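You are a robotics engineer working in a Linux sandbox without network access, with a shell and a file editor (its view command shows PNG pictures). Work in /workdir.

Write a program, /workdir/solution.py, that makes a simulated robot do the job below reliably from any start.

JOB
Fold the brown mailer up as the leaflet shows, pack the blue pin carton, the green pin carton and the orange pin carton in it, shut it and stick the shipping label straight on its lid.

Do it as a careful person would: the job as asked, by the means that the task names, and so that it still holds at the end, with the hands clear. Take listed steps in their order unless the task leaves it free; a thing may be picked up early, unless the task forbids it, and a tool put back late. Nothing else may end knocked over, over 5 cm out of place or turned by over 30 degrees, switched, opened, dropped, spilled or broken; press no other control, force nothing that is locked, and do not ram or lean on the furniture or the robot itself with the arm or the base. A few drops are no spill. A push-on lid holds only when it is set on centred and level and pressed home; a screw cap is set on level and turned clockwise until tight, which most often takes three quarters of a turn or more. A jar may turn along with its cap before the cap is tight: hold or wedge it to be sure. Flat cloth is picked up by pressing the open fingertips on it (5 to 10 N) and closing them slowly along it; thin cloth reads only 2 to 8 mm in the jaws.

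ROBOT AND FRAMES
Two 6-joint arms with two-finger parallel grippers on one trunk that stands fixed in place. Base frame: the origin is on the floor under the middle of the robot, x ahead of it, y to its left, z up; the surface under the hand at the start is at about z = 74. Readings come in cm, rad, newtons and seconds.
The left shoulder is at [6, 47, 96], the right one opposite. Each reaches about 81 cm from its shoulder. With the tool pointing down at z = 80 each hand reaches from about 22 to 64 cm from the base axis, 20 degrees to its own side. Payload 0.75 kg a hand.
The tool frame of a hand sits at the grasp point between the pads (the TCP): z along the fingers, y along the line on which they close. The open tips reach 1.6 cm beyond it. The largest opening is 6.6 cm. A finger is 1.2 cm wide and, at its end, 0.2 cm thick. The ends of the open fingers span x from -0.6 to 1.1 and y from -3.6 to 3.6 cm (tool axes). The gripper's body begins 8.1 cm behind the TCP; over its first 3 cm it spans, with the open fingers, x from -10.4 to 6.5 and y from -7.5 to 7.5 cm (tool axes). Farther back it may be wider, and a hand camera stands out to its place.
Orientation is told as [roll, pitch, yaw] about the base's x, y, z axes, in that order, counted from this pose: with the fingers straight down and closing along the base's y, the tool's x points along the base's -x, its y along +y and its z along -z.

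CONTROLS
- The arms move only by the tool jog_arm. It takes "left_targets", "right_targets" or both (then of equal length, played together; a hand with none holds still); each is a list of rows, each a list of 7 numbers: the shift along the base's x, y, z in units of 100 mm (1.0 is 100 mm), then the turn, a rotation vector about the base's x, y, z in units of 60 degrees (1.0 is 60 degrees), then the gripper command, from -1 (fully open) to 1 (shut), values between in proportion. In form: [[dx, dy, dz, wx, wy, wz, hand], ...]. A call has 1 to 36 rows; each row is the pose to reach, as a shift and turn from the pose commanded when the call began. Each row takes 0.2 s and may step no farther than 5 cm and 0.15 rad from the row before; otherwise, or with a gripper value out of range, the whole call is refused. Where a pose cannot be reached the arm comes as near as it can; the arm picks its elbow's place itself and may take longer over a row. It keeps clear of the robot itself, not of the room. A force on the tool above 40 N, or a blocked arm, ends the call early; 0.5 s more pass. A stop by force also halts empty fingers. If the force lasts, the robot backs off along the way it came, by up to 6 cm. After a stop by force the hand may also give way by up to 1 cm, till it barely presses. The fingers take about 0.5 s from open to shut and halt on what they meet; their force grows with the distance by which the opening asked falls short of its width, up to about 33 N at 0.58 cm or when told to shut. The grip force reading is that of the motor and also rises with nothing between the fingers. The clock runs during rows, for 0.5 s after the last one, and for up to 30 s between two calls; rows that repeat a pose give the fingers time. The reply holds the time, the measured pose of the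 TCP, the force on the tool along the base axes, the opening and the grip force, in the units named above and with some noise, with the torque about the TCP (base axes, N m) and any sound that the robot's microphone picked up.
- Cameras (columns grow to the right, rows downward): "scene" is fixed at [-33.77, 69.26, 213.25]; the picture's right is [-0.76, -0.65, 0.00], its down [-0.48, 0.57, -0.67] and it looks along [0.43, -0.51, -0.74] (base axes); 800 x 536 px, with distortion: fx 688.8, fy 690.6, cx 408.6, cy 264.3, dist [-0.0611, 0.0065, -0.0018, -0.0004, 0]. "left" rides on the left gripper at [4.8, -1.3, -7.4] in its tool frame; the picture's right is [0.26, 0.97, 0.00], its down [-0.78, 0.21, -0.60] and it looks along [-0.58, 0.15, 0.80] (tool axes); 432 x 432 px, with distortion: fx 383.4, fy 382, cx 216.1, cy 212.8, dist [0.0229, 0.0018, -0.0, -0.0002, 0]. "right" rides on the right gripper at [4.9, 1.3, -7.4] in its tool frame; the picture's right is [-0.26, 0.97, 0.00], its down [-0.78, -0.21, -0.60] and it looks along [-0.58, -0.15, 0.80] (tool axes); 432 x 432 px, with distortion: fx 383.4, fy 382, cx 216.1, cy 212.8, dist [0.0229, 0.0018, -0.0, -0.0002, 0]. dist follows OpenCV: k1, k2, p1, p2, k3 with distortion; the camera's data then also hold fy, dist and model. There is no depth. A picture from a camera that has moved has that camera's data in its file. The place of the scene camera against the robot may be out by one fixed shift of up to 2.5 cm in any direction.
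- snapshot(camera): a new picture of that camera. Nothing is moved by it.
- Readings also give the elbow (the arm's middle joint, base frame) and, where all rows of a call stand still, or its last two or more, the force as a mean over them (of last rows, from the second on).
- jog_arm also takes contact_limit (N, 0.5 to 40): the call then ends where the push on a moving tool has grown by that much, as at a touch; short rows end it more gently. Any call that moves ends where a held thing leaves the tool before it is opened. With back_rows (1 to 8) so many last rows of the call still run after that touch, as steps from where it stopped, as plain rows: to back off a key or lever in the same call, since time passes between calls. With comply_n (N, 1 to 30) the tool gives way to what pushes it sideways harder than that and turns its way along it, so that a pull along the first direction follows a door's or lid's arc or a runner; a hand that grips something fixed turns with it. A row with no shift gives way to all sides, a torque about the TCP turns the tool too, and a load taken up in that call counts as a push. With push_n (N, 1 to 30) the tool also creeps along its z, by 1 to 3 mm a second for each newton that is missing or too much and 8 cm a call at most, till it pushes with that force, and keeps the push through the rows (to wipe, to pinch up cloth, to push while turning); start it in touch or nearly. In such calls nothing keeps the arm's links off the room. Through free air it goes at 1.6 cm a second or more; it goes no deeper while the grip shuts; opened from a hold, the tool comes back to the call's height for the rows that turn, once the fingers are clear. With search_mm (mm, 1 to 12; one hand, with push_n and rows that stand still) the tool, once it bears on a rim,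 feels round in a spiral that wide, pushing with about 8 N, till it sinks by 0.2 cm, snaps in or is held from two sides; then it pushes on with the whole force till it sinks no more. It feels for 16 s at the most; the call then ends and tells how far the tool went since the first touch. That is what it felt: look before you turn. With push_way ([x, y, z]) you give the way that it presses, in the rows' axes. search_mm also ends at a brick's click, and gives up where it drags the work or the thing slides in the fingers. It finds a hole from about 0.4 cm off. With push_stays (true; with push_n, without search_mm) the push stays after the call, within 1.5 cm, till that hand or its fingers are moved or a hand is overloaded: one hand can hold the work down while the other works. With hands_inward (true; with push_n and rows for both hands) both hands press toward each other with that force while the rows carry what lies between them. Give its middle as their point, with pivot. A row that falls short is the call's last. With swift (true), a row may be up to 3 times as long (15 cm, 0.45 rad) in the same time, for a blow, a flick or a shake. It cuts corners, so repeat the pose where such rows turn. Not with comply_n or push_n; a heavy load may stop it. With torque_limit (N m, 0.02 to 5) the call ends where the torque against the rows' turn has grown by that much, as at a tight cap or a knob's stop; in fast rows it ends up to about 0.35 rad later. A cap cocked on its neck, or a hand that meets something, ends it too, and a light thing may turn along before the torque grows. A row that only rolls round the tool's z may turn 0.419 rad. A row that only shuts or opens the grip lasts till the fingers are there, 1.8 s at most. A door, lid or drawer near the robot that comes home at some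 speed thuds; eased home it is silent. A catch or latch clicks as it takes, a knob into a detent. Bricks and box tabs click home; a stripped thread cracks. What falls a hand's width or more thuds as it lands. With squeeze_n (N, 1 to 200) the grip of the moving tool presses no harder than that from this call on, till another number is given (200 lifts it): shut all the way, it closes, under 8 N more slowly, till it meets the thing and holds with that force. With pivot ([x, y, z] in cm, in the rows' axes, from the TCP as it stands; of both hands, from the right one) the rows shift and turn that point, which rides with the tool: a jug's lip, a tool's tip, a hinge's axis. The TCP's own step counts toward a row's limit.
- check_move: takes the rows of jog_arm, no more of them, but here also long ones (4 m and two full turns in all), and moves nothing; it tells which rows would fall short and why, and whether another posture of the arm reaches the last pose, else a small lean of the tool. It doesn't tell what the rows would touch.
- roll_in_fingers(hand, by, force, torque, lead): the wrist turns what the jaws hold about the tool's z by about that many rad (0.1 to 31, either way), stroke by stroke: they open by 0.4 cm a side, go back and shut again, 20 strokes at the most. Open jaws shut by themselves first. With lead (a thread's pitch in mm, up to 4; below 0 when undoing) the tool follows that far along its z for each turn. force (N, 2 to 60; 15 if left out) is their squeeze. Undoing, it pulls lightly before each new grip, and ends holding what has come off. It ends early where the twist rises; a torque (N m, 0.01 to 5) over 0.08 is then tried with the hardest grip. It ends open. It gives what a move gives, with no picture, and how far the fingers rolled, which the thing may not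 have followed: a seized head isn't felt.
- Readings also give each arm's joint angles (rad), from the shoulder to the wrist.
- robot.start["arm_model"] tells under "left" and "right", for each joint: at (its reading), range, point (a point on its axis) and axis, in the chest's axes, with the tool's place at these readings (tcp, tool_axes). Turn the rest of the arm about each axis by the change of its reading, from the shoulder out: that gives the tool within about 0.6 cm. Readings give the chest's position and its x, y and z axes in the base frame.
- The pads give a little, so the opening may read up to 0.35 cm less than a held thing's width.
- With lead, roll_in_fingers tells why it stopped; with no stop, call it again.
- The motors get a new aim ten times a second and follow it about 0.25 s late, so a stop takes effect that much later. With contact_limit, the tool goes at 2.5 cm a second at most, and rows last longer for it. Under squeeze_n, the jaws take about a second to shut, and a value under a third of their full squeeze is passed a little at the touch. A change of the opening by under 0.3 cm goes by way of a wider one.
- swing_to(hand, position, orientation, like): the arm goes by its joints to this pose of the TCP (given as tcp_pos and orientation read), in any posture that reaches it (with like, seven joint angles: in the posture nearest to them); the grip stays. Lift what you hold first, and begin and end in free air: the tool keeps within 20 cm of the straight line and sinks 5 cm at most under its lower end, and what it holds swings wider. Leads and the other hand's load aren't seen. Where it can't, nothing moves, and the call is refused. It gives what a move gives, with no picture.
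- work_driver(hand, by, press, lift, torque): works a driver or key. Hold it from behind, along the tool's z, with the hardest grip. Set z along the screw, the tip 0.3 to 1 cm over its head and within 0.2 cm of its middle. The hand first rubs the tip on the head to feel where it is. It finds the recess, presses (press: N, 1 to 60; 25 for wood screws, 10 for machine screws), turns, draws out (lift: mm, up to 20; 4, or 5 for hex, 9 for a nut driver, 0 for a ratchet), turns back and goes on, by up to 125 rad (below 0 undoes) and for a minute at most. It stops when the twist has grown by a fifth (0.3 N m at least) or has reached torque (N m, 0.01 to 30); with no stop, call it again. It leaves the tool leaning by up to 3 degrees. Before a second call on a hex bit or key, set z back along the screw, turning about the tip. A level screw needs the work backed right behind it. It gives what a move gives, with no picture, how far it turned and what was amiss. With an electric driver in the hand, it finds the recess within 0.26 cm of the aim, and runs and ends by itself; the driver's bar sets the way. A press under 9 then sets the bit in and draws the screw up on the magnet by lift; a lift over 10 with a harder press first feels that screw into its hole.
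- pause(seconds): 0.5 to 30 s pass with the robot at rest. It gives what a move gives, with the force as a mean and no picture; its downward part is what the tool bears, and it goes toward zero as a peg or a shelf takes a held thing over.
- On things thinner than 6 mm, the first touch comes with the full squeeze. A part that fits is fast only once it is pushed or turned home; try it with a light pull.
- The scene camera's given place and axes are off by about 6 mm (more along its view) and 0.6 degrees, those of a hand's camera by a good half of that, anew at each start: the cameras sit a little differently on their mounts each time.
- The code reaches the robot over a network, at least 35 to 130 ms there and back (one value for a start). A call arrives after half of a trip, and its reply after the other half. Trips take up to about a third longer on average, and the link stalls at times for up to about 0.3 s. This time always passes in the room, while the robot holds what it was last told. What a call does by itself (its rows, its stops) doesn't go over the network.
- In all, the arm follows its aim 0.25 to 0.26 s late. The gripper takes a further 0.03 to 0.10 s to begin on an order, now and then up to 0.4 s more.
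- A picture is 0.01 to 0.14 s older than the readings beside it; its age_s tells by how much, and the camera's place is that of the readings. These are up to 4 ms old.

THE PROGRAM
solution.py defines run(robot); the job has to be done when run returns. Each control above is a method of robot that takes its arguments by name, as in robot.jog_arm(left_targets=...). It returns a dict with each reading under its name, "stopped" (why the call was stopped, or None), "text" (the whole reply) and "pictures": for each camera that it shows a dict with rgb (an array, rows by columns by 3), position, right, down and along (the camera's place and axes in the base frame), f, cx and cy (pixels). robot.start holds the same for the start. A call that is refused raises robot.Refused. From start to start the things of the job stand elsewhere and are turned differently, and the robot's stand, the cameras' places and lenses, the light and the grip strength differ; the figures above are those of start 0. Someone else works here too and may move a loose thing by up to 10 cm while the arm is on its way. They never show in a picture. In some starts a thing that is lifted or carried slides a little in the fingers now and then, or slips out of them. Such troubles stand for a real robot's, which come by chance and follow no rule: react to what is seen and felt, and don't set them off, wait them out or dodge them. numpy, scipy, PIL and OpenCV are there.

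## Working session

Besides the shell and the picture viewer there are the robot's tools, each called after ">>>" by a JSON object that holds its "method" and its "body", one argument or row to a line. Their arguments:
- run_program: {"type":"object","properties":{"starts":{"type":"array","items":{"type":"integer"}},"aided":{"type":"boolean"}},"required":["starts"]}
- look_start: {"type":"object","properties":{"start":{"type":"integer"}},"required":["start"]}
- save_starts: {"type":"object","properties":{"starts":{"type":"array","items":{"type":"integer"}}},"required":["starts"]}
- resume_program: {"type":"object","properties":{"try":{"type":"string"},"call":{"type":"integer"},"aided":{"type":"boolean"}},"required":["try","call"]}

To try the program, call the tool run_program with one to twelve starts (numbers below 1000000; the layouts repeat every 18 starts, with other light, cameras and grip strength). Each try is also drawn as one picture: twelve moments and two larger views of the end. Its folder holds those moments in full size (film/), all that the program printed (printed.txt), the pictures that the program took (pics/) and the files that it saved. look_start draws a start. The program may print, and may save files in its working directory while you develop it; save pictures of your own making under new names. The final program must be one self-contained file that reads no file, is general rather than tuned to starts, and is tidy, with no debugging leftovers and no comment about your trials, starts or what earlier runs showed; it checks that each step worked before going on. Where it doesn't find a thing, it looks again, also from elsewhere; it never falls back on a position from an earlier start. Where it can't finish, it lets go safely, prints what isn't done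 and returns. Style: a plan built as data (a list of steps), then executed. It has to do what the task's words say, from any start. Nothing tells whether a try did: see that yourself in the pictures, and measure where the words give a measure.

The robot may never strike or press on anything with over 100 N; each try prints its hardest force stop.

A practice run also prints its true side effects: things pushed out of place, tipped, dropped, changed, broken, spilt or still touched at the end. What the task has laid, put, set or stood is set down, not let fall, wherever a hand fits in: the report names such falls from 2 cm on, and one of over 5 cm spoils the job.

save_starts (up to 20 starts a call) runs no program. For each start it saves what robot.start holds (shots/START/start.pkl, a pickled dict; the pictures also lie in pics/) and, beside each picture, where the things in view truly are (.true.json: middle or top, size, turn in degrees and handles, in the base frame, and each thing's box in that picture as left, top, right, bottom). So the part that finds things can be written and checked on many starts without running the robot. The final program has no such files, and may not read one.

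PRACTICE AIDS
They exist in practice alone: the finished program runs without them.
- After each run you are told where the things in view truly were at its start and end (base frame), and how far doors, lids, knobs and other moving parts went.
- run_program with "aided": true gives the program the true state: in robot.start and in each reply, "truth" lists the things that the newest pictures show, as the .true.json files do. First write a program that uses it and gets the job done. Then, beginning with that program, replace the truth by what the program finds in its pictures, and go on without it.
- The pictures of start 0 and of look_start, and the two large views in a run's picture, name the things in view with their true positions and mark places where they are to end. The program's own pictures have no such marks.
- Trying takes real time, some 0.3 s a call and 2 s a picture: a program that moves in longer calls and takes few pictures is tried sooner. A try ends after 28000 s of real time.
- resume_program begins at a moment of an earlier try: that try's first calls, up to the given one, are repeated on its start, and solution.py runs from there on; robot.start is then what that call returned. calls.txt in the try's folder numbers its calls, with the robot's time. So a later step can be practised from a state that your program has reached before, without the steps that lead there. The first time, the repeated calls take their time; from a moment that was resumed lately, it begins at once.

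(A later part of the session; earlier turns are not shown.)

```bash
cd /workdir/dev; sed -n 185,392p job.py
```

```text
def carton_holds(leans):
    """The ways to hold a carton by its middle, as tool poses in its own frame, the most upright first."""
    return [level(0, 0, 0, flip) @ tip([0, 0, -0.3], slant(180, lean, 0), np.array([0.3, 0, 1.6])) for lean in leans for flip in (0, 180)]


def handy(T):
    return roomy('left', T) and reachable('left', shifted(T, 9.5 * UP)) and abs(inverse('left', T)[5]) < 2.3


def carton_carry(now, spot):
    """A hold by which the hand can move a carton to the spot, and the tool's pose there."""
    for hold in carton_holds((0, 14, -10, 25, -25, 35, -35)):
        goal = min((spot @ level(0, 0, 0.1, flip) @ hold for flip in (0, 180)), key=lambda T: gap(T, now @ hold)[1])
        if handy(now @ hold) and handy(goal):
            return hold, goal
    return None


def carton_line(T):
    return apply(T, np.linspace(-6.5, 6.5, 8)[:, None] * U)[:, :2]


def plan_parking(job):
    """Places for the cartons on bare table, clear of each other and of the room that the folding takes."""
    swept = np.zeros(job.table.shape, np.uint8)
    blank = np.array([[u, v, 0] for u, v in ((-13, 16), (-6, 28), (6, 28), (21, 17), (31, 9), (0, 0))])
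    for t in np.linspace(0, 1, 5):
        cv2.fillConvexPoly(swept, np.round(apply(between(job.tray, level(32, job.lane, TABLE), t), blank)[:, 1::-1]).astype(np.int32), 1)
    cv2.fillConvexPoly(swept, np.array([[0, 18], [job.lane + 29, 18], [job.lane + 29, 57], [job.lane + 23, 66], [0, 66]], np.int32), 1)
    room, edge = (cv2.distanceTransform(m.astype(np.uint8), cv2.DIST_L2, 5) for m in (1 - swept, job.table))

    def margin(distances, T):
        return distances[tuple(np.clip(np.round(carton_line(T)).astype(int), 0, np.subtract(room.shape, 1)).T)].min()

    def good(T):
        return margin(room, T) > 2.5 and any(handy(T @ hold) for hold in carton_holds((0, 14, -10)))

    def apart(A, B):
        return np.linalg.norm(carton_line(A)[:, None] - carton_line(B), axis=2).min() > 6.3
    spots = [level(x, y, TABLE + 0.8, yaw) for x in range(24, 58, 2) for y in range(30, 68, 2) for yaw in (0, 30, -30, 90)]
    spots = [T for T in spots if margin(edge, T) > 3 and good(T)]

    def place(colours, taken):
        if not colours:
            return []
        now = job.cartons[colours[0]]
        nearest = sorted(spots, key=lambda T: gap(T, now)[0] + 5 * abs(sin(heading(T) - heading(now))))
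        free = [T for T in nearest if all(apart(T, other) for other in taken + [job.cartons[c] for c in colours[1:]])]
        for T in ([now] if good(now) else []) + free[:6] + free[6::12]:
            rest = place(colours[1:], taken + [T]) if T is now or carton_carry(now, T) else None
            if rest is not None:
                return [(colours[0], T)] * (T is not now) + rest
        return None
    moves = place(sorted(COLOURS, key=lambda c: -job.cartons[c][1, 3]), [])
    if moves is None:
        raise Trouble('there is no room for the cartons')
    return moves


def grasp_carton(job, colour, hold):
    """Makes sure from close above that the carton still lies where it was seen, and grips it."""
    arms, seen = job.arms, job.cartons[colour]
    arms.go(free=True, hold=1, left=way(shifted(seen @ hold, 7 * UP), ZERO, 6.6))
    now, found, share = fit_block([job.snapshot('left')], colour, CARTON, seen, (20, 14, 10, 6, 4))
    if found < 0.12 or share < 0.55 or gap(now, seen)[0] > 1.5:
        raise Trouble(f'the {colour} carton has moved')
    arms.go(left=way(shifted(now @ hold, 3 * UP), None, 5.5))
    arms.settle('left')
    arms.go(step=1.5, hold=3, left=[now @ hold, way(None, None, 0.0)])
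    require_carton(job)
    return arms.aim['left']


def require_carton(job):
    if not 1.3 < job.arms.opening('left') < 3.4:
        raise Trouble('the carton is not in the hand')


def make_room(job):
    """Moves the cartons that lie where the mailer is to be folded."""
    arms = job.arms
    for _ in range(7):
        moves = plan_parking(job)
        if not moves:
            return
        colour, spot = moves[0]
        was = job.cartons[colour]
        find_carton(job, colour)
        now = job.cartons[colour]
        if gap(was, now)[0] > 2:
            continue
        carry = carton_carry(now, spot)
        if carry is None:
            continue
        grip, goal = grasp_carton(job, colour, carry[0]), carry[1]
        arms.go(hold=1, left=[way(shifted(grip, 2.6 * UP), 3 * UP), shifted(goal, 2.6 * UP), shifted(goal, UP), way(goal, -2 * UP)])
        require_carton(job)
        job.cartons[colour] = spot
        arms.go(left=[way(None, ZERO, 5.0), way(), shifted(goal, 6 * UP)])
    raise Trouble('the cartons are still in the way')


# ---- Folding the tray ----

def blank_hold(job, hand, goal):
    """A place to press on the flat blank, in its frame, that the hand can follow to the goal."""
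    s = SIDE[hand]
    for lean, (u, v), azimuth in itertools.product((20, 32, 42), ((0, 13.5), (9, 13), (-3, 16), (3, 22), (18, 12), (9, 6)), (90, 115, 65, 140)):
        hold = tip([u, s * v, CARD], slant(azimuth, lean, azimuth - 180, s), np.array([1.0, 0, 1.6]))
        if all(roomy(hand, shifted(T @ hold, rise * UP)) for T in (job.tray, goal) for rise in (0, 8)):
            return hold
    raise Trouble('the mailer is out of reach')


def place_blank(job):
    """Slides the flat blank to where both hands can work on it."""
    goal = level(32, job.lane, TABLE)
    job.look(HANDS, 'blank')
    for k in range(4):
        if gap(job.tray, goal)[0] < 1.3 + 0.3 * k and abs(heading(job.tray)) < 4 + k:
            return
        holds = {h: blank_hold(job, h, goal) for h in HANDS}
        press(job, 9, 4.0, **{h: job.tray @ hold for h, hold in holds.items()})
        paths = {h: [between(job.tray, goal, t) @ inv(job.tray) @ job.arms.aim[h] for t in np.linspace(0, 1, 5)] for h in HANDS}
        job.arms.go(step=1.5, angle=0.06, **{h: [way(B, 4 * unit(B[:3, 3] - A[:3, 3]) - 9 * UP) for A, B in zip(p, p[1:])] + [way(None, -9 * UP)]
                                             for h, p in paths.items()})
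        job.tray = goal
        lift_off(job, *HANDS)
        job.look(HANDS, 'blank')
    raise Trouble('the mailer has not slid into place')


def flap_angle(job, hand):
    return job.folds[hand + ' top'] + job.folds[hand + ' inner']


def squeeze_flaps(job):
    """Presses on the edges of both side flaps at once, so that they buckle up at their inner creases."""
    arms, floor = job.arms, dict.fromkeys(HANDS, 0.0)
    flat, (swing, tilt) = [h for h in HANDS if flap_angle(job, h) < 9], np.radians(((18, 14), (0, 0))[job.attempt % 2])

    def finger(hand, a, out=0.0, up=0.0, thrust=0.0, down=0.0):
        s, outer = SIDE[hand], 0
        R = rz(-s * swing) @ ry(tilt) @ slant(90, 4, 0, s)
        if hand not in flat:
            a, outer, R, down = max(a, flap_angle(job, hand)), job.folds[hand + ' outer'], slant(90, 3, 0, s), 0
            up -= min(1.2, 7.27 * sin(a) - 0.3)
        point = [0.5, s * (10.82 + 7.9 * cos(outer) + 7.27 * cos(a + outer) + out), 7.9 * sin(outer) + 7.27 * sin(a + outer) + up + floor[hand]]
        return way(job.aimed(point, R, TIP + [0, s * 3.3, 0]), job.toward([0, -s * thrust * cos(a), -thrust * sin(a) - down]), 6.6)

    def firm():
        return (arms.force('left') - arms.force('right')) @ job.toward(V) > 12
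    if flat:
        arms.go(free=True, **{h: finger(h, 0, 1.3, 5) for h in HANDS})
        floor.update(touch_down(job, 6.6, **{h: finger(h, 0, 1.3)[0] for h in flat}))
    graze, reached = (1.5, 3.0)[job.attempt // 2 % 2], 0
    arms.go(step=0.35, hold=1, **{h: [finger(h, 0, 1.3, down=graze), finger(h, 0, -0.2, thrust=3, down=graze), finger(h, 0, thrust=10, down=graze + 1)]
                                  for h in HANDS})
    if firm() or len(flat) < 2:
        job.tray = job.tray @ pose(V * np.mean([(arms.at(h) - arms.aim[h])[:3, 3] @ job.toward(V) for h in HANDS]))
        arms.go(hold=3, **{h: [way(arms.at(h), finger(h, 0, thrust=thrust, down=down)[1]) for thrust, down in ((4, 2.5), (4, 20), (4, 20), (12, 20))]
                           for h in HANDS})
        arms.go(step=0.4, **{h: [finger(h, 0, thrust=11, down=2), finger(h, 0, up=0.1, thrust=11), finger(h, 6, thrust=12, down=-1),
                                 finger(h, 12, thrust=19, down=-1)] for h in HANDS})
        arms.pause(2)
        reached = 12
    for stage in (((25, 22), (36, 22), (47, 21)), ((57, 18), (67, 15), (77, 12))):
        if firm():
            arms.go(step=0.9, **{h: [finger(h, a, thrust=force) for a, force in stage] for h in HANDS})
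            reached = stage[-1][0] - 5
    away = 9.5 - 7.27 * cos(reached)
    arms.go(step=2, **{h: [finger(h, reached, 0.5, 0.4), finger(h, reached, away, 0.6), finger(h, reached, away, 4)] for h in HANDS})
    job.look(HANDS, 'flaps', {h + ' inner': max(0.64 * reached - 14, flap_angle(job, h)) for h in HANDS})
    for hand in HANDS:
        if flap_angle(job, hand) < 17:
            raise Trouble(f'the {hand} flap has not come up')


def pinch_flaps(job, hands, u, lean):
    """Scoops each raised side flap up with the outer finger and pinches it."""
    def path(hand):
        s = SIDE[hand]
        along, normal = -np.array([0, s * cos(FLAP), sin(FLAP)]), np.array([0, sin(FLAP), -s * cos(FLAP)])
        R = turn(normal * np.radians(lean)) @ tool(along, normal)
        outside = [job.aimed([u, s * v, z], R, TIP + [0, s * 3.3, 0]) for v, z in ((27.2, 6), (27.0, 1.2))]
        near, grip = (job.tray @ pose([u, s * 18.7, 0.15] - r * along + s * out * normal, R) for r, out in ((5.1, 1.0), (4.8, 0)))
        return [way(outside[0], ZERO, 6.6), outside[1], near, way(grip, None, 2.0), way(None, None, 0.0)]
    job.arms.go(free=True, **{h: path(h)[0] for h in hands})
    job.arms.go(step=2, angle=0.14, hold=2, **{h: path(h)[1:] for h in hands})
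    job.require_card(*hands)
    job.folds.update({h + ' inner': FLAP for h in hands})


def drop_flap(job, hand):
    job.arms.go(**{hand: [way(None, ZERO, 3.0), way(None, None, 6.0), job.arms.aim[hand] @ pose([0, 0, -7])]})
    job.folds[hand + ' inner'] = 32
    job.holder = None if job.holder == hand else job.holder


def tilted(tray, angle):
    """The mailer tipped up about the crease of its back wall."""
    R = ry(np.radians(angle))
    return tray @ pose(5.65 * U - R @ (5.65 * U), R)


def start_back(job, angle=60):
```

```bash
cd /workdir/dev; sed -n 685,985p job.py
```

```text
# ---- Packing ----

def pack_carton(job):
    """Sets the next carton down in the tray, on those that are in it already."""
    arms = job.arms
    colour = min((c for c in COLOURS if c not in job.packed), key=lambda c: job.cartons[c][1, 3])
    job.look(['left'])
    find_carton(job, colour)
    now, rest = job.cartons[colour], CARD + 0.85 + CARTON[2] * len(job.packed)
    holds = [hold for hold in carton_holds((14, 0, -10)) if handy(now @ hold) and gap(now @ hold, level(0, 0, 0, -90) @ carton_holds([0])[0])[1] < 2.4]
    if not holds:
        raise Trouble(f'the {colour} carton is out of reach')

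    def spot(u, v, z):
        return job.tray @ pose([u, v, z], ry(-np.radians(3))) @ level(0, 0, 0, -90 if holds[0][0, 0] < 0 else 90) @ holds[0]
    grip = grasp_carton(job, colour, holds[0])
    arms.go(left=[way(shifted(grip, 2.6 * UP), 3 * UP), spot(-4, 26, 3.5), spot(-4, 22, 10.3), spot(-3, 0, 10.3), spot(-0.9, 0, 9.8)])
    require_carton(job)
    arms.settle('left')
    arms.go(step=1.5, left=[spot(-0.7, 0, rest + 0.5), way(spot(-0.7, 0, rest), -2 * UP)])
    arms.go(step=2, left=[way(None, ZERO, 3.6), way(), spot(-0.9, 0, 9), spot(-4, 6, 11)])
    job.packed.append(colour)


# ---- Shutting ----

def fold_tuck(job):
    """Takes the tuck flap, starts the lid's crease with it and then folds it over."""
    arms = job.arms

    def grip(lid, a, back=0.0):
        R = tool([-cos(65), -sin(65), 0], UP)
        return job.on_panel('tuck', {'lid': lid, 'tuck': a}) @ pose(np.array([28.2, 8.0, 0.15]) - back * R[:, 2], R)
    job.look(['left'], 'lid')
    lid, tuck = job.folds['lid'], job.folds['tuck']
    arms.go(free=True, left=[way(shifted(grip(lid, tuck, 7), [-4, 4, 0]), ZERO, 5.0), grip(lid, tuck, 7)])
    arms.go(step=2, hold=2, left=[grip(lid, tuck), way(None, None, 1.5), way(None, None, 0.0)])
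    job.require_card('left')
    arms.go(step=1.5, hold=2, left=[way(grip(b, 0), -5 * UP) for b in (15, 30, 45)])
    arms.go(step=2, left=[grip(b, 0) for b in (25, 5, -8)])
    arms.go(step=1.5, left=[way(grip(-3, a), ZERO) for a in range(20, 121, 20)])
    arms.go(step=2, left=[grip(-3, 95), grip(-3, 72), way(None, None, 4.0), way(), grip(0, 68, 7)])
    job.look(HANDS, 'lid', {'tuck': 54, 'lid': 5})
    job.require('tuck', 35)


def start_wings(job):
    """Pinches both wings of the lid and starts their creases."""
    arms = job.arms

    def grip(hand, a, back=0.0, by=ZERO):
        R = tool([-sin(68), -cos(68), 0], -UP)
        T = job.on_panel(hand + ' wing', {hand + ' wing': a}) @ mirror(hand, pose(np.array([18.8, 14.5, 0.15]) - back * R[:, 2], R))
        return shifted(T, job.toward(np.multiply(by, [1, SIDE[hand], 1])))
    now = {h: job.folds[h + ' wing'] for h in HANDS}
    arms.go(free=True, **{h: [way(grip(h, now[h], 6, [0, 8, 2]), ZERO, 5.0), grip(h, now[h], 1, [0, 5, 1])] for h in HANDS})
    arms.go(step=2, hold=2, **{h: [grip(h, now[h]), way(None, None, 1.5), way(None, None, 0.0)] for h in HANDS})
    job.require_card(*HANDS)
    arms.go(step=1.5, **{h: [grip(h, a) for a in (20, 40, 60, 70)] for h in HANDS})
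    arms.go(step=2, **{h: [grip(h, 40), way(None, None, 4.5), way(), grip(h, 35, 1, [-2, 5, 1])] for h in HANDS})
    job.look(HANDS, 'lid', {h + ' wing': 33 for h in HANDS})
    for hand in HANDS:
        job.require(hand + ' wing', 12)


def fold_wings(job):
    """Squeezes the wings flat on the lid, so that they spring back to a right angle, and tips the lid forward with them."""
    arms = job.arms
    now, sweep = job.folds['lid'], ((30, 2, 5.2), (55, 1.3, 5.4), (75, 1, 5.2), (92, 0.7, 5), (110, 0.4, 4.7), (125, 0.3, 4.1), (140, 0.2, 3.3))

    def vee(hand, a, lid, clear=0.0, off=0.15, r=3.3):
        steep, askew = blend(a + lid, {30: (33, 14), 110: (21, 13), 160: (19, 22)})
        steep, askew = blend(a, {110: (steep, askew), 165: (25, 3)})
        R = tool([-sin(steep), -cos(askew) * cos(steep), sin(askew) * cos(steep)], [0, sin(askew), cos(askew)])
        point = np.array([20, 9.7 + r * cos(a) + off * sin(a), 0.15 + r * sin(a) - off * cos(a)])
        width = np.clip((point[2] + clear) / R[2, 1], 0, 6.6)
        return way(job.on_panel('lid', {'lid': lid}) @ mirror(hand, tip(point, R, TIP + [0, width / 2, 0])), None, width)
    arms.go(free=True, **{h: vee(h, -15, now, 3, 0.5, 9) for h in HANDS})
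    arms.go(step=1.5, **{h: [vee(h, -5, now, 3, 0.8, 5.2)] + [vee(h, a, now, clear, r=r) for a, clear, r in sweep] for h in HANDS})
    arms.go(step=1.2, hold=5, **{h: [vee(h, 165, now), way(None, None, 0.2)] for h in HANDS})
    caught = all(arms.opening(h) > 0.42 and gap(arms.at(h), arms.aim[h])[0] < 2.5 for h in HANDS)
    arms.go(step=1.5, **{h: [vee(h, 140, now, 0.2), vee(h, 112, now, 0.2)] for h in HANDS})
    if not caught:
        arms.go(step=1.5, **{h: [vee(h, 80, now, 2.0, 3), vee(h, 60, now, 2.0, 7)] for h in HANDS})
        raise Trouble('the wings have not folded over')
    arms.go(step=1.2, hold=2, **{h: [vee(h, 112, lid) for lid in (12, 25, 38, 56)] for h in HANDS})
    arms.go(step=1.5, **{h: [vee(h, 95, 40, 1.0), vee(h, 80, 30, 2.0, 3), vee(h, 60, 24, 2.0, 7)] for h in HANDS})
    job.look(HANDS, 'lid', {'lid': 22, **{h + ' wing': 94 for h in HANDS}})
    for hand in HANDS:
        job.require(hand + ' wing', 85)


def shut_lid(job):
    """With one fingertip on the lid and one on the tuck flap, steers the flap in behind the front wall and presses the lid home."""
    arms = job.arms
    now = job.folds['lid']

    def spot(name, lid, tuck, u, off):
        return apply(panel_frames({**job.folds, 'lid': lid, 'tuck': tuck})[name], [u, 3.0, -off])

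    def vee(lid, tuck, off=0.0, r=3.8):
        A, B = spot('lid', lid, tuck, 20.4, off), spot('tuck', lid, tuck, 23.88 + r, off)
        y = unit(A - B)
        z = turn(-y * np.radians(np.interp(lid + tuck, (100, 180), (38, 0)))) @ np.cross(-y, V)
        return way(job.aimed((A + B) / 2, tool(z * -np.sign(z[2]), y)), None, min(np.linalg.norm(B - A), 6.6))

    def on_lid(lid, off=0.0, force=0.0):
        return way(job.aimed(spot('lid', lid, 0, 22.3, off), ry(-np.radians(12)) @ rz(np.pi / 2) @ DOWN, TIP + [0, 0.5, 0]), -force * UP, 1.0)
    arms.go(free=True, left=way(shifted(vee(now, 64, 0.8)[0], [0, 4, 6]), ZERO, 6.6), right=aside('right'))
    if now < 72:
        arms.go(step=1.5, left=[vee(now, 64, 0.8), vee(38, 70), vee(42, 90), vee(46, 122)])
        arms.go(step=1, left=[vee(55, 122), vee(63, 120)])
        arms.go(step=1, left=[vee(68, 105, r=2.0), vee(73, 98, 0.2, 0.2)])
    else:
        arms.go(left=on_lid(78, 1))
    arms.go(step=0.6, hold=2, left=[on_lid(78), on_lid(90, force=5), on_lid(92, force=16)])
    arms.go(step=1, left=[on_lid(90), on_lid(90, 7)])
    job.look(HANDS, 'box', {'lid': 90, 'tuck': 90})
    job.require('lid', 85)
    if job.flaw > 0.008 and job.attempt < 2:
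        raise Trouble('the mailer does not look shut')


# ---- Labelling ----

def label_grip(label, azimuth=75, elevation=25, back=0.0):
    """The jaws on the label's near right corner."""
    R = tool([cos(azimuth) * cos(elevation), sin(azimuth) * cos(elevation), -sin(elevation)], UP)
    return label @ tip(np.array([-4.5, -2.2, 0]) - back * R[:, 2] * [1, 1, 0], R)


def take_label(job):
    """Pinches the corner of the label that stands out from the feeder and peels it off."""
    arms = job.arms
    find_label(job)
    label = job.label
    slants = [(75, 25), (80, 25), (80, 32), (80, 40), (85, 45), (70, 45)]
    lean = next((k for k in slants if all(roomy('right', label_grip(label, *k, back)) for back in (0, 4))), slants[-1])
    arms.go(free=True, right=[way(shifted(label_grip(label, *lean, 4), 8 * UP), ZERO, 3.0), label_grip(label, *lean, 4)])
    arms.settle('right')
    arms.go(step=1.5, hold=2, right=[label_grip(label, *lean), way(None, None, 1.2), way(None, None, 0.0)])
    arms.go(step=0.7, right=[label_grip(label @ pose(by), *lean) for by in ([-1, 0, 3], [-2, 0, 9])])


def lid_middle(job):
    return job.tray @ pose([0.1, 0, 7.5])


def label_on_lid(job):
    """The label's pose against the middle of the lid, as the left camera sees both."""
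    pictures = []
    for view in SIGHTS['box']:
        pictures += job.photograph(left=job.sight('left', *view))
        job.locate(pictures, {}, 0.06)
        found = find_block(pictures, 'label', LABEL, lid_middle(job)[:3, 3] + 0.15 * UP, 6)
        if found is not None:
            return inv(lid_middle(job)) @ found
    raise Trouble('the label is not on the lid')


def lay_label(job):
    """Lays the label on the lid, shifts it till it lies straight and in the middle, pins it there and lets go."""
    arms, aim = job.arms, lid_middle(job)
    arms.go(right=[label_grip(level(40, -28, 92)), label_grip(aim @ pose([2.0, 2.2, 8]))])
    arms.settle('right')
    arms.go(step=0.7, right=[label_grip(aim @ pose(by)) for by in ([2.0, 2.2, 6], [1.1, 1.3, 4.5], [0.45, 0.6, 3], [0, 0, 1])])
    for _ in range(4):
        off = label_on_lid(job)
        if np.linalg.norm(off[:2, 3]) < 0.4 and abs(heading(off)) < 1.5:
            break
        aim = lid_middle(job) @ inv(level(*off[:2, 3], 0, heading(off))) @ inv(lid_middle(job)) @ aim
        arms.go(step=0.5, angle=0.05, right=label_grip(aim @ pose(UP)))
    press(job, 10, 4.0, left=lid_middle(job) @ tip([2.0, 2.0, 0], slant(100, 25, 90)))
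    arms.go(step=0.5, right=[way(label_grip(aim @ pose(1.4 * UP)), None, 1.2), way(), label_grip(aim @ pose(1.2 * UP), back=4)])
    arms.go(right=label_grip(aim @ pose(5 * UP), back=10))
    arms.go(free=True, right=aside('right'))
    lift_off(job, 'left', rise=2)


def stick_label(job):
    """Presses the label down all over, from its middle outward."""
    arms = job.arms

    def dab(u, width, up, force=0.0):
        return way(lid_middle(job) @ tip([u, 0, up], slant(180, 8, 0)), -force * UP, width)
    arms.go(free=True, left=dab(0, 2.2, 2))
    for width in (2.2, 6.0):
        arms.go(step=1.2, left=[w for u in (0, -1.6, -3.2, -4.8, 1.6, 3.2, 4.8) for w in (dab(u, width, 1.0), dab(u, width, 0, 9), way(), dab(u, width, 1.0))])
    lift_off(job, 'left')
    off = label_on_lid(job)
    if abs(heading(off)) > 8:
        raise Trouble('the label is askew')


# ---- The plan ----

# A step's aim in words, its action with the arguments, how many steps earlier to take it up again when it fails, and how often to try.
Step = namedtuple('Step', 'aim action args back tries', defaults=((), 0, 4))


def side_steps(hand):
    return [Step(f'fold the {hand} back ear', fold_ear, (hand, 'back')),
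            Step(f'fold the {hand} front ear', fold_ear, (hand, 'front')),
            Step(f'raise the {hand} wall', raise_side, (hand,)),
            Step('square the front and back walls', square_walls, (hand,)),
            Step(f'roll the {hand} wall over the ears', roll_side, (hand,), 1),
            Step(f'flatten the {hand} wall\'s top', flatten_top, (hand,), 2),
            Step(f'lock the {hand} wall', lock_side, (hand,), 3)]


PLAN = [Step('find the things', survey),
        Step('make room for folding', make_room),
        Step('slide the blank into place', place_blank),
        Step('start the side flaps', squeeze_flaps, back=1, tries=8),
        Step('start the back wall', start_back),
        Step('fold the back wall up', crease_back),
        Step('fold the front wall up', take_front),
        Step('place the mailer for the right wall', shift_tray, (42, None, 25)),
        *side_steps('right'),
        Step('place the mailer for a change of hands', shift_tray, (38, 0, 0)),
        Step('let go of the front wall', release_wall),
        Step('take the front wall', take_wall, ('right',)),
        Step('place the mailer for the left wall', shift_tray, (42, -2, 25)),
        *side_steps('left'),
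        Step('place the mailer for packing', shift_tray, (37.5, 2.5, 0)),
        Step('let go of the front wall', release_wall),
        Step('pack the first carton', pack_carton),
        Step('pack the second carton', pack_carton),
        Step('pack the third carton', pack_carton),
        Step('fold the tuck flap', fold_tuck),
        Step('start the wings', start_wings),
        Step('fold the wings in', fold_wings, tries=6),
        Step('shut the lid', shut_lid),
        Step('take the label', take_label),
        Step('lay the label on the lid', lay_label, back=1),
        Step('stick the label down', stick_label, tries=2)]


def recover(job):
    """Backs the hands off from what they were doing; one that holds the mailer stays."""
    arms = job.arms
    free = [h for h in HANDS if h != job.holder]
    arms.options = {'squeeze_n': 200}
    arms.go(hold=1, **{h: way(arms.at(h), ZERO, min(arms.opening(h) + 2.5, 6.6)) for h in free})
    arms.go(**{h: shifted(arms.aim[h], 6 * UP - 5 * arms.aim[h][:3, 2]) for h in free})


def look_again(job):
    if job.stage:
        job.look([h for h in HANDS if h != job.holder], job.stage)


def stand_clear(job):
    job.arms.go(free=True, **{h: way(aside(h), ZERO, 6.6) for h in HANDS})


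def attempt(job, action, *args):
    try:
        action(job, *args)
        return True
    except (Trouble, job.robot.Refused) as trouble:
        print(f'{action.__name__.replace("_", " ")}: {trouble}')
        return False


def carry_out(job, plan):
    """Runs the steps in their order and tries again those that fail; gives those that are not done."""
    index, failures = 0, Counter()
    while index < len(plan):
        step, job.attempt = plan[index], failures[index]
        if attempt(job, step.action, *step.args):
            index += 1
            continue
        failures[index] += 1
        if failures[index] == step.tries:
            break
        attempt(job, recover)
        attempt(job, look_again)
        index -= step.back
    return plan[index:]


def run(robot):
    job = Job(robot)
    undone = carry_out(job, PLAN)
    if undone:
        job.holder = None
        attempt(job, recover)
    attempt(job, stand_clear)
    print('Not done: ' + '; '.join(step.aim for step in undone) if undone else 'The mailer is folded, packed, shut and labelled.')
```

```bash
cd /workdir/dev; cat see.py
```

```text
def ramp(x, low, high):
    return np.clip((x - low) / (high - low), 0, 1)


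def sample(image, xy):
    xy = xy.astype(np.float32)
    return cv2.remap(image, xy[..., 0], xy[..., 1], cv2.INTER_LINEAR, borderMode=cv2.BORDER_CONSTANT)


class Camera:
    """A hand's camera, with what has been learnt about its mount, its colours and the zero points of its arm's joints."""

    def __init__(self, hand, start):
        self.hand, self.lens = hand, start['pictures'][hand]
        self.mount = inv(pose(start[hand + '_tcp_pos'], from_rpy(start[hand + '_orientation']))) @ self.told(self.lens)
        self.error, self.gain, self.open_view = np.zeros(12), np.ones(3, np.float32), 1.0

    @staticmethod
    def told(data):
        return pose(data['position'], Rot.from_matrix(np.c_[data['right'], data['down'], data['along']]).as_matrix())

    def balance(self, pictures):
        """Takes out the colour cast, going by the table top, and learns where the open fingers hide the view."""
        pixels = np.concatenate([p.rgb[::4, ::4].reshape(-1, 3) for p in pictures]).astype(np.float32)
        red, green, blue = pixels.T
        table = pixels[(green > 55) & (red < 0.8 * green) & (np.abs(blue / (green + 1) - 0.97) < 0.17)]
        if len(table) > 500:
            self.gain = (np.array([101, 142, 143]) / np.median(table, 0)).astype(np.float32)
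        bright = np.mean([cv2.blur(p.rgb[..., 1], (3, 3)) * self.gain[1] > 75 for p in pictures], 0) > 0.3
        self.open_view = cv2.erode(bright.astype(np.float32), np.ones((5, 5)))


class Picture:
    def __init__(self, camera, data):
        self.camera, self.rgb, self.play = camera, data['rgb'], np.zeros(6)
        self.q = inverse(camera.hand, camera.told(data) @ inv(camera.mount))
        self.place()

    def place(self):
        camera = self.camera
        self.tool = forward(camera.hand, self.q + camera.error[:6] + self.play)
        self.pose = self.tool @ camera.mount @ pose(camera.error[6:9], turn(camera.error[9:]))

    @cached_property
    def kinds(self):
        """Per pixel, from 0 to 1, how much it looks like each kind of surface; shade is its log brightness."""
        smooth = cv2.GaussianBlur(self.rgb.astype(np.float32), (0, 0), 0.8) * self.camera.gain
        red, green, blue = np.moveaxis(np.log(smooth + 6), -1, 0)
        warm, cool, lit = red - green, blue - green, ramp(np.maximum(red, np.maximum(green, blue)), 3.8, 4.15)
        kinds = {'orange': ramp(warm, 0.32, 0.45) * lit,
                 'blue': ramp(cool, 0.16, 0.3) * lit,
                 'green': ramp(cool, -0.1, -0.2) * ramp(warm, -0.12, -0.28) * lit,
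                 'card': ramp(warm - cool, 0.06, 0.28) * ramp(warm, 0.45, 0.32) * ramp(warm, -0.12, 0) * lit,
                 'table': ramp(warm, -0.1, -0.24) * ramp(np.abs(cool), 0.2, 0.1) * ramp(green, 3.6, 4.0),
                 'white': ramp(np.hypot(warm, cool), 0.22, 0.12) * ramp(green, 4.6, 5.0)}
        kinds['lit'] = np.maximum(ramp(green, 4.4, 4.7), np.minimum(sum(kinds.values()), 1))
        return {'shade': green, 'seen': np.ones_like(green) * self.camera.open_view, **{k: v * self.camera.open_view for k, v in kinds.items()}}

    @cached_property
    def card_layers(self):
        """Card, plainly something else (the dark arms are neither), and shade."""
        return np.dstack([self.kinds['card'], np.maximum(self.kinds['lit'] - self.kinds['card'], 0), self.kinds['shade']])

    def project(self, points):
        lens, local = self.camera.lens, apply(inv(self.pose), points)
        x, y = np.moveaxis(np.clip(local[..., :2] / np.maximum(local[..., 2:], 1e-3), -2, 2), -1, 0)
        k1, k2, p1, p2, k3 = lens['dist']
        r = x * x + y * y
        d = 1 + r * (k1 + r * (k2 + r * k3))
        return np.stack([lens['f'] * (x * d + 2 * p1 * x * y + p2 * (r + 2 * x * x)) + lens['cx'],
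                         lens['fy'] * (y * d + p1 * (r + 2 * y * y) + 2 * p2 * x * y) + lens['cy']], -1)

    def normals(self, points, along, outward):
        """The outward normals, in the picture, of edges that run through the points."""
        pixels = self.project(points)
        tangent = self.project(points + 0.1 * along) - pixels
        normals = np.c_[tangent[:, 1], -tangent[:, 0]] / np.linalg.norm(tangent, axis=1)[:, None]
        return normals * np.sign((normals * (self.project(points + 0.1 * outward) - pixels)).sum(1))[:, None]

    def slope(self, points, normals):
        """How many pixels each point's image moves along its normal for each cm that the point moves."""
        local = apply(inv(self.pose), points)
        inward = -(normals * local[:, :2]).sum(1) / local[:, 2]
        return self.camera.lens['f'] / local[:, 2:] * np.c_[normals, inward] @ self.pose[:3, :3].T

    def twists(self):
        """The motions of the camera for each of its errors, as rows of spin and of speed at the origin."""
        J = jacobian(self.camera.hand, self.q + self.camera.error[:6])
        axes, eye = self.pose[:3, :3].T, self.pose[:3, 3]
        return np.r_[np.c_[J[3:].T, 100 * J[:3].T + np.cross(self.tool[:3, 3], J[3:].T)], np.c_[0 * axes, axes], np.c_[axes, np.cross(eye, axes)]]


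def outline_samples(spacing=0.6):
    """Points along the panels' edges in the flat blank, with their outward normals and their panels' numbers."""
    rows = []
    for number, (_, _, _, outline) in enumerate(PANELS.values()):
        corners = np.array(outline)
        for a, b in zip(corners, np.roll(corners, -1, 0)):
            length = np.linalg.norm(b - a)
            normal = np.array([b[1] - a[1], a[0] - b[0]]) / length
            normal *= np.sign(normal @ (a - corners.mean(0)))
            count = int(length / spacing)
            rows += [[*(a + (b - a) * (i + 0.5) / count), CARD / 2, *normal, 0, number] for i in range(count if length > 1 else 0)]
    rows = np.array(rows)
    return rows[:, :3], rows[:, 3:6], rows[:, 6].astype(int)


def half_planes(outline):
    corners = np.array(outline)
    sides = np.roll(corners, -1, 0) - corners
    normals = np.c_[sides[:, 1], -sides[:, 0]] / np.linalg.norm(sides, axis=1)[:, None]
    normals *= np.sign((normals * (corners - corners.mean(0))).sum(1))[:, None]
    return normals, (normals * corners).sum(1)


EDGE, OUTWARD, OWNER = outline_samples()
BOUNDS = [half_planes(panel[3]) for panel in PANELS.values()]
NAMES = list(PANELS)


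def lineage(name):
    return [] if name is None else [name] + lineage(PANELS[name][0])


CARRIES = np.array([[crease in lineage(name) for crease in NAMES] for name in NAMES], float)


def first_hit(frames, eye, points, margin=0.0):
    """For the rays from the eye through the points: the nearest panel met (or -1) and how far beyond the point."""
    rays = points - eye
    nearest, panel = np.full(len(points), np.inf), np.full(len(points), -1)
    for number, (frame, (normals, limits)) in enumerate(zip(frames, BOUNDS)):
        start, along = apply(inv(frame), eye), rays @ frame[:3, :3]
        t = (CARD / 2 - start[2]) / (along[:, 2] + 1e-12)
        hit = (t > 0) & (t < nearest) & ((start[:2] + t[:, None] * along[:, :2]) @ normals.T < limits + margin).all(1)
        nearest[hit], panel[hit] = t[hit], number
    return panel, (nearest - 1) * np.linalg.norm(rays, axis=1)


def find_steps(layers, pixels, normals, reach, rim):
    """Seeks each edge along its normal: on the rim the first layer gives way to the second, within it the shade changes."""
    half, pitch = 4, max(reach / 14, 0.6)
    steps = pitch * np.arange(-int(reach / pitch) - half, int(reach / pitch) + half + 1)
    profile = sample(layers, pixels[:, None] + steps[:, None] * normals[:, None])
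    sums = np.cumsum(np.pad(profile, ((0, 0), (1, 0), (0, 0))), 1)
    means = (sums[:, half:] - sums[:, :-half]) / half
    inside, outside, shifts = means[:, :-half - 1], means[:, half + 1:], steps[half:-half]
    beyond = np.maximum(outside[..., 1], np.pad(outside[:, 3:, 1], ((0, 0), (0, 3)), 'edge'))
    shade = np.abs(inside[..., 2] - outside[..., 2]) * np.minimum(inside[..., 0], outside[..., 0])
    strength = np.where(rim[:, None], np.maximum(inside[..., 0] - outside[..., 0], 0) * beyond, np.tanh(shade / 0.25))
    best = np.argmax(strength * (1 - 0.35 * (shifts / reach) ** 2), 1)
    near = strength ** 4 * (np.abs(shifts - shifts[best][:, None]) < 2.5 * pitch) + 1e-12
    clear = (profile[:, len(steps) // 2 - 6:len(steps) // 2 + 7, :2].sum(-1) > 0.5).mean(1) > 0.7
    return near @ shifts / near.sum(1), strength[np.arange(len(best)), best], clear


def edge_terms(picture, frames, reach, inner):
    """The model's edges that the picture can show: their points, panels, image normals, misfits (pixels) and weights."""
    eye, owners = picture.pose[:3, 3], frames[OWNER]
    points = np.einsum('nij,nj->ni', owners[:, :3, :3], EDGE) + owners[:, :3, 3]
    outward, face = np.einsum('nij,nj->ni', owners[:, :3, :3], OUTWARD), owners[:, :3, 2]
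    across = np.cross(np.cross(outward, face), points - eye)
    across *= (np.sign((across * outward).sum(1)) / np.linalg.norm(across, axis=1))[:, None]
    shown = points + CARD / 2 * np.sign((across * face).sum(1))[:, None] * face
    pixels = picture.project(shown)
    keep = ((pixels > 4) & (pixels < 427)).all(1) & (first_hit(frames, eye, points, 0.1)[1] > -0.7) & ((across * outward).sum(1) > 0.1)
    behind = first_hit(frames, eye, points + 0.5 * across)[0]
    rim = behind < 0
    keep &= rim | inner & (np.abs((frames[behind, :3, 2] * face).sum(1)) < 0.93)
    if not keep.any():
        return None
    shown, pixels, rim = shown[keep], pixels[keep], rim[keep]
    normals = picture.normals(shown, np.cross(outward, face)[keep], across[keep])
    misfit, strength, clear = find_steps(picture.card_layers, pixels, normals, reach, rim)
    return shown, OWNER[keep], normals, misfit, ramp(strength, 0.25, 0.6) * np.where(rim, 1, 0.5), clear & rim


def mismatch(picture, frames):
    """The pixels on which the model's silhouette and the picture disagree, and those on which they agree about card."""
    shape = np.zeros(picture.rgb.shape[:2], np.float32)
    for frame, (_, _, _, outline) in zip(frames, PANELS.values()):
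        cv2.fillConvexPoly(shape, np.round(picture.project(apply(frame, np.c_[outline, np.full(len(outline), CARD / 2)]))).astype(np.int32), 1)
    card, kernel = picture.kinds['card'], np.ones((5, 5))
    return (cv2.erode(shape, kernel) * picture.kinds['table'] + (1 - cv2.dilate(shape, kernel)) * card).sum(), (shape * card).sum()


Fit = namedtuple('Fit', 'tray folds spread matched share flaw')


def fit_mailer(pictures, tray, folds, loose, reaches=(24, 16, 10, 6, 4, 3), leeway=2.0, calibrate=False):
    """Fits the mailer's pose and creases to the pictures; loose gives the doubt in each crease (degrees).

    With calibrate, the errors of the arms and cameras are fitted along with it."""
    angles = np.radians([folds.get(name, 0.0) for name in NAMES])
    doubt = np.r_[leeway, leeway, 0.08, 0.004, 0.004, leeway / 20, np.radians([loose.get(name, 1.0) if name != 'base' else 1e-3 for name in NAMES])]
    size = len(doubt)
    doubt = np.r_[doubt, np.tile(CAMERA_DOUBT if calibrate else np.full(12, 1e-6), 2), np.tile(PLAY_DOUBT, len(pictures))]
    cameras = {p.camera.hand: p.camera for p in pictures}
    state, start = np.zeros(len(doubt)), tray
    errors = {hand: slice(size + 12 * i, size + 12 * i + 12) for i, hand in enumerate(HANDS)}
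    plays = [slice(size + 24 + 6 * i, size + 30 + 6 * i) for i in range(len(pictures))]
    for hand, camera in cameras.items():
        state[errors[hand]] = camera.error * calibrate
    for reach in (*reaches, None):
        tray = pose(start[:3, 3] + state[:3], turn(state[3:6]) @ start[:3, :3])
        folds = dict(zip(NAMES, np.degrees(angles + state[6:size])))
        for hand, camera in cameras.items():
            camera.error = state[errors[hand]].copy() if calibrate else camera.error
        for picture, play in zip(pictures, plays):
            picture.play = state[play].copy()
            picture.place()
        frames = tray @ np.array(list(panel_frames(folds).values()))
        if reach is None:
            spread = dict(zip(('x', 'y', 'z', 'roll', 'pitch', 'yaw', *NAMES), np.sqrt(np.diag(np.linalg.inv(H))) * np.r_[1, 1, 1, np.full(len(state) - 3, 57.3)]))
            wrong, right = np.sum([mismatch(p, frames) for p in pictures], 0)
            return Fit(tray, folds, spread, matched, matched / max(open_to_view, 1), wrong / (right + 1))
        spins = np.r_[np.zeros((3, 3)), np.eye(3), [F[:3, :3] @ np.r_[p[2], 0] for F, p in zip(frames, PANELS.values())]]
        pivots = np.r_[[tray[:3, 3]] * 6, [apply(F, [*p[1], CARD / 2]) for F, p in zip(frames, PANELS.values())]]
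        twists = np.c_[spins, np.cross(pivots, spins) + np.eye(size, 3)]
        blocks, matched, open_to_view = [], 0, 0
        for picture, play in zip(pictures, plays):
            terms = edge_terms(picture, frames, reach, reach < 12)
            if terms is None:
                continue
            points, owners, normals, misfit, weight, clear = terms
            slope = picture.slope(points, normals)
            wrench = np.c_[np.cross(points, slope), slope]
            J = np.zeros((len(points), len(state)))
            J[:, :size] = wrench @ twists.T * np.c_[np.ones((len(points), 6)), CARRIES[owners]]
            J[:, errors[picture.camera.hand]] = -wrench @ picture.twists().T
            J[:, play] = J[:, errors[picture.camera.hand]][:, :6]
            blocks.append((J, misfit, weight))
            matched, open_to_view = matched + (clear & (weight > 0.5) & (np.abs(misfit) < 2.5)).sum(), open_to_view + clear.sum()
        J, misfit, weight = map(np.concatenate, zip(*blocks)) if blocks else (np.zeros((1, len(state))), np.zeros(1), np.zeros(1))
        change, scale = np.zeros(len(state)), max(reach / 4, 1.2)
        for widen in (2.5, 1.5, 1, 1):
            w = weight / (1 + ((misfit - J @ change) / (widen * scale)) ** 2) ** 2 / (2.5 * scale) ** 2
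            H = J.T @ (J * w[:, None]) + np.diag(doubt ** -2.0)
            change = np.linalg.solve(H, J.T @ (w * misfit) - state / doubt ** 2)
        state += change


CAMERA_DOUBT = np.r_[np.radians([1.5, 0.9, 0.9, 3.0, 1.5, 3.0]), [0.2] * 3, [0.005] * 3]
PLAY_DOUBT = np.radians([0.15, 0.15, 0.15, 0.3, 0.3, 0.3])


def mosaic(pictures, corner, shape, pitch, height, layer):
    """The pictures' layers laid out on a level plane, rows along x and columns along y: one array for each picture."""
    x, y = np.meshgrid(corner[0] + pitch * np.arange(shape[0]), corner[1] + pitch * np.arange(shape[1]), indexing='ij')
    return [sample(layer(p), p.project(np.dstack([x, y, np.full(shape, height)]))) for p in pictures]


def search_mailer(pictures, folds, middle, span, yaws):
    """The pose, within span of the middle, at which the mailer's outline best covers the card in the pictures."""
    pitch, half = 0.7, 50
    size = 2 * (half + int(span / pitch)) + 1
    corner = np.asarray(middle[:2]) - pitch * (size // 2)
    views = mosaic(pictures, corner, (size, size), pitch, TABLE + CARD, lambda p: p.card_layers[..., 0] - p.card_layers[..., 1])
    frames, best = panel_frames(folds), []
    for yaw in yaws:
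        total = 0
        for picture, seen in zip(pictures, views):
            shape, eye = np.zeros((2 * half + 1,) * 2, np.float32), picture.pose[:3, 3] - [*middle[:2], TABLE]
            for name, frame in frames.items():
                corners = apply(frame, np.c_[PANELS[name][3], np.zeros(len(PANELS[name][3]))]) @ rz(np.radians(yaw)).T
                cast = eye[:2] + (corners[:, :2] - eye[:2]) * eye[2] / np.maximum(eye[2] - corners[:, 2:], 1)
                cv2.fillConvexPoly(shape, np.round(cast[:, ::-1] / pitch + half).astype(np.int32), 1)
            total = total + cv2.matchTemplate(seen, shape, cv2.TM_CCORR)
        best.append((total.max(), yaw, *np.unravel_index(total.argmax(), total.shape)))
    _, yaw, i, j = max(best)
    return pose([*(corner + pitch * (half + np.array([i, j]))), TABLE], rz(np.radians(yaw)))


def block_layers(picture, name):
    """Where the picture shows this carton or the label, and where plainly something else."""
    kinds = picture.kinds
    own = kinds['white'] if name == 'label' else np.minimum(kinds[name] + kinds['white'], 1)
    return np.dstack([own, np.maximum(kinds['seen' if name == 'label' else 'lit'] - own, 0), 0 * own])


def search_block(pictures, name, size, middle, span):
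    """The likeliest poses of a carton or the label, within span of the middle, best first."""
    pitch, half = 0.5, 22
    count = 2 * (half + int(span / pitch)) + 1
    corner = np.asarray(middle[:2]) - pitch * (count // 2)

    def evidence(p):
        own, other, _ = np.moveaxis(block_layers(p, name), -1, 0)
        return np.dstack([own - other - (0 if name == 'label' else 0.5 * p.kinds['white']), own + other])
    total = sum(mosaic(pictures, corner, (count, count), pitch, middle[2] + size[2] / 4, evidence))
    seen, yaws, scores = (total[..., 0] / (total[..., 1] + 0.4)).astype(np.float32), range(-90, 90, 6), []
    x, y = pitch * np.mgrid[-half:half + 1, -half:half + 1]
    for yaw in yaws:
        beyond = np.maximum(np.abs(x * cos(yaw) + y * sin(yaw)) - size[0] / 2, np.abs(y * cos(yaw) - x * sin(yaw)) - size[1] / 2)
        inside, ring = beyond < 0, (beyond > 0.5) & (beyond < 1.6)
        scores.append(cv2.matchTemplate(seen, (inside / inside.sum() - 0.6 * ring / ring.sum()).astype(np.float32), cv2.TM_CCORR))
    scores = np.array(scores)
    for _ in range(3):
        k, i, j = np.unravel_index(scores.argmax(), scores.shape)
        yield level(*(corner + pitch * (half + np.array([i, j]))), middle[2], yaws[k])
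        scores[:, max(i - 6, 0):i + 7, max(j - 6, 0):j + 7] = -2


def fit_block(pictures, name, size, T, reaches=(14, 10, 6, 4, 3)):
    """Fits a level block's outline to the pictures; gives its pose and the shares found of its whole outline and of the part in view."""
    half = np.array(size) / 2
    sides = [(n, t) for n in np.array([[1.0, 0, 0], [0, 1, 0], [-1, 0, 0], [0, -1, 0]]) for t in np.linspace(-0.9, 0.9, 14)]
    outward = np.array([n for n, _ in sides])
    edge = np.array([n + t * np.cross(UP, n) for n, t in sides]) * half
    layers = [block_layers(p, name) for p in pictures]
    for reach in reaches:
        rows, found, shown = [], False, False
        for picture, layer in zip(pictures, layers):
            points, out = apply(T, edge), outward @ T[:3, :3].T
            points[:, 2] -= half[2] * np.sign(((picture.pose[:3, 3] - points) * out).sum(1))
            normals = picture.normals(points, np.cross(UP, out), out)
            misfit, strength, clear = find_steps(layer, picture.project(points), normals, reach, np.ones(len(points), bool))
            slope = picture.slope(points, normals)
            rows.append(np.c_[slope[:, :2], np.cross(points - T[:3, 3], slope)[:, 2], misfit, ramp(strength, 0.25, 0.6)])
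            found, shown = found | (strength > 0.4) & (np.abs(misfit) < 0.8 * reach + 0.2), shown | clear
        rows, change = np.concatenate(rows), np.zeros(3)
        for widen in (3, 2, 1):
            w = rows[:, 4] / (1 + ((rows[:, 3] - rows[:, :3] @ change) / (widen * max(reach / 4, 1.5))) ** 2) ** 2
            change = np.linalg.solve(rows[:, :3].T @ (rows[:, :3] * w[:, None]) + np.diag([20, 20, 2000]), rows[:, :3].T @ (w * rows[:, 3]))
        T = pose(T[:3, 3] + [*change[:2], 0], rz(change[2]) @ T[:3, :3])
    return T, found.mean(), found.sum() / max((found | shown).sum(), 1)


def find_block(pictures, name, size, middle, span):
    """The pose of a carton (by its colour) or of the label, if the pictures show it near the middle."""
    inner = np.moveaxis(np.mgrid[-0.45:0.45:20j, -0.4:0.4:6j, 0.5:0.5:1j], 0, -1)[:, :, 0] * size
    for guess in search_block(pictures, name, size, middle, span):
        T, found, share = fit_block(pictures, name, size, guess)
        own, seen = (sum(sample(p.kinds[k], p.project(apply(T, inner))).mean() for p in pictures) for k in ('white' if name == 'label' else name, 'seen'))
        if found > 0.42 and share > 0.66 and own > 0.25 * seen:
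            return T
    return None
```

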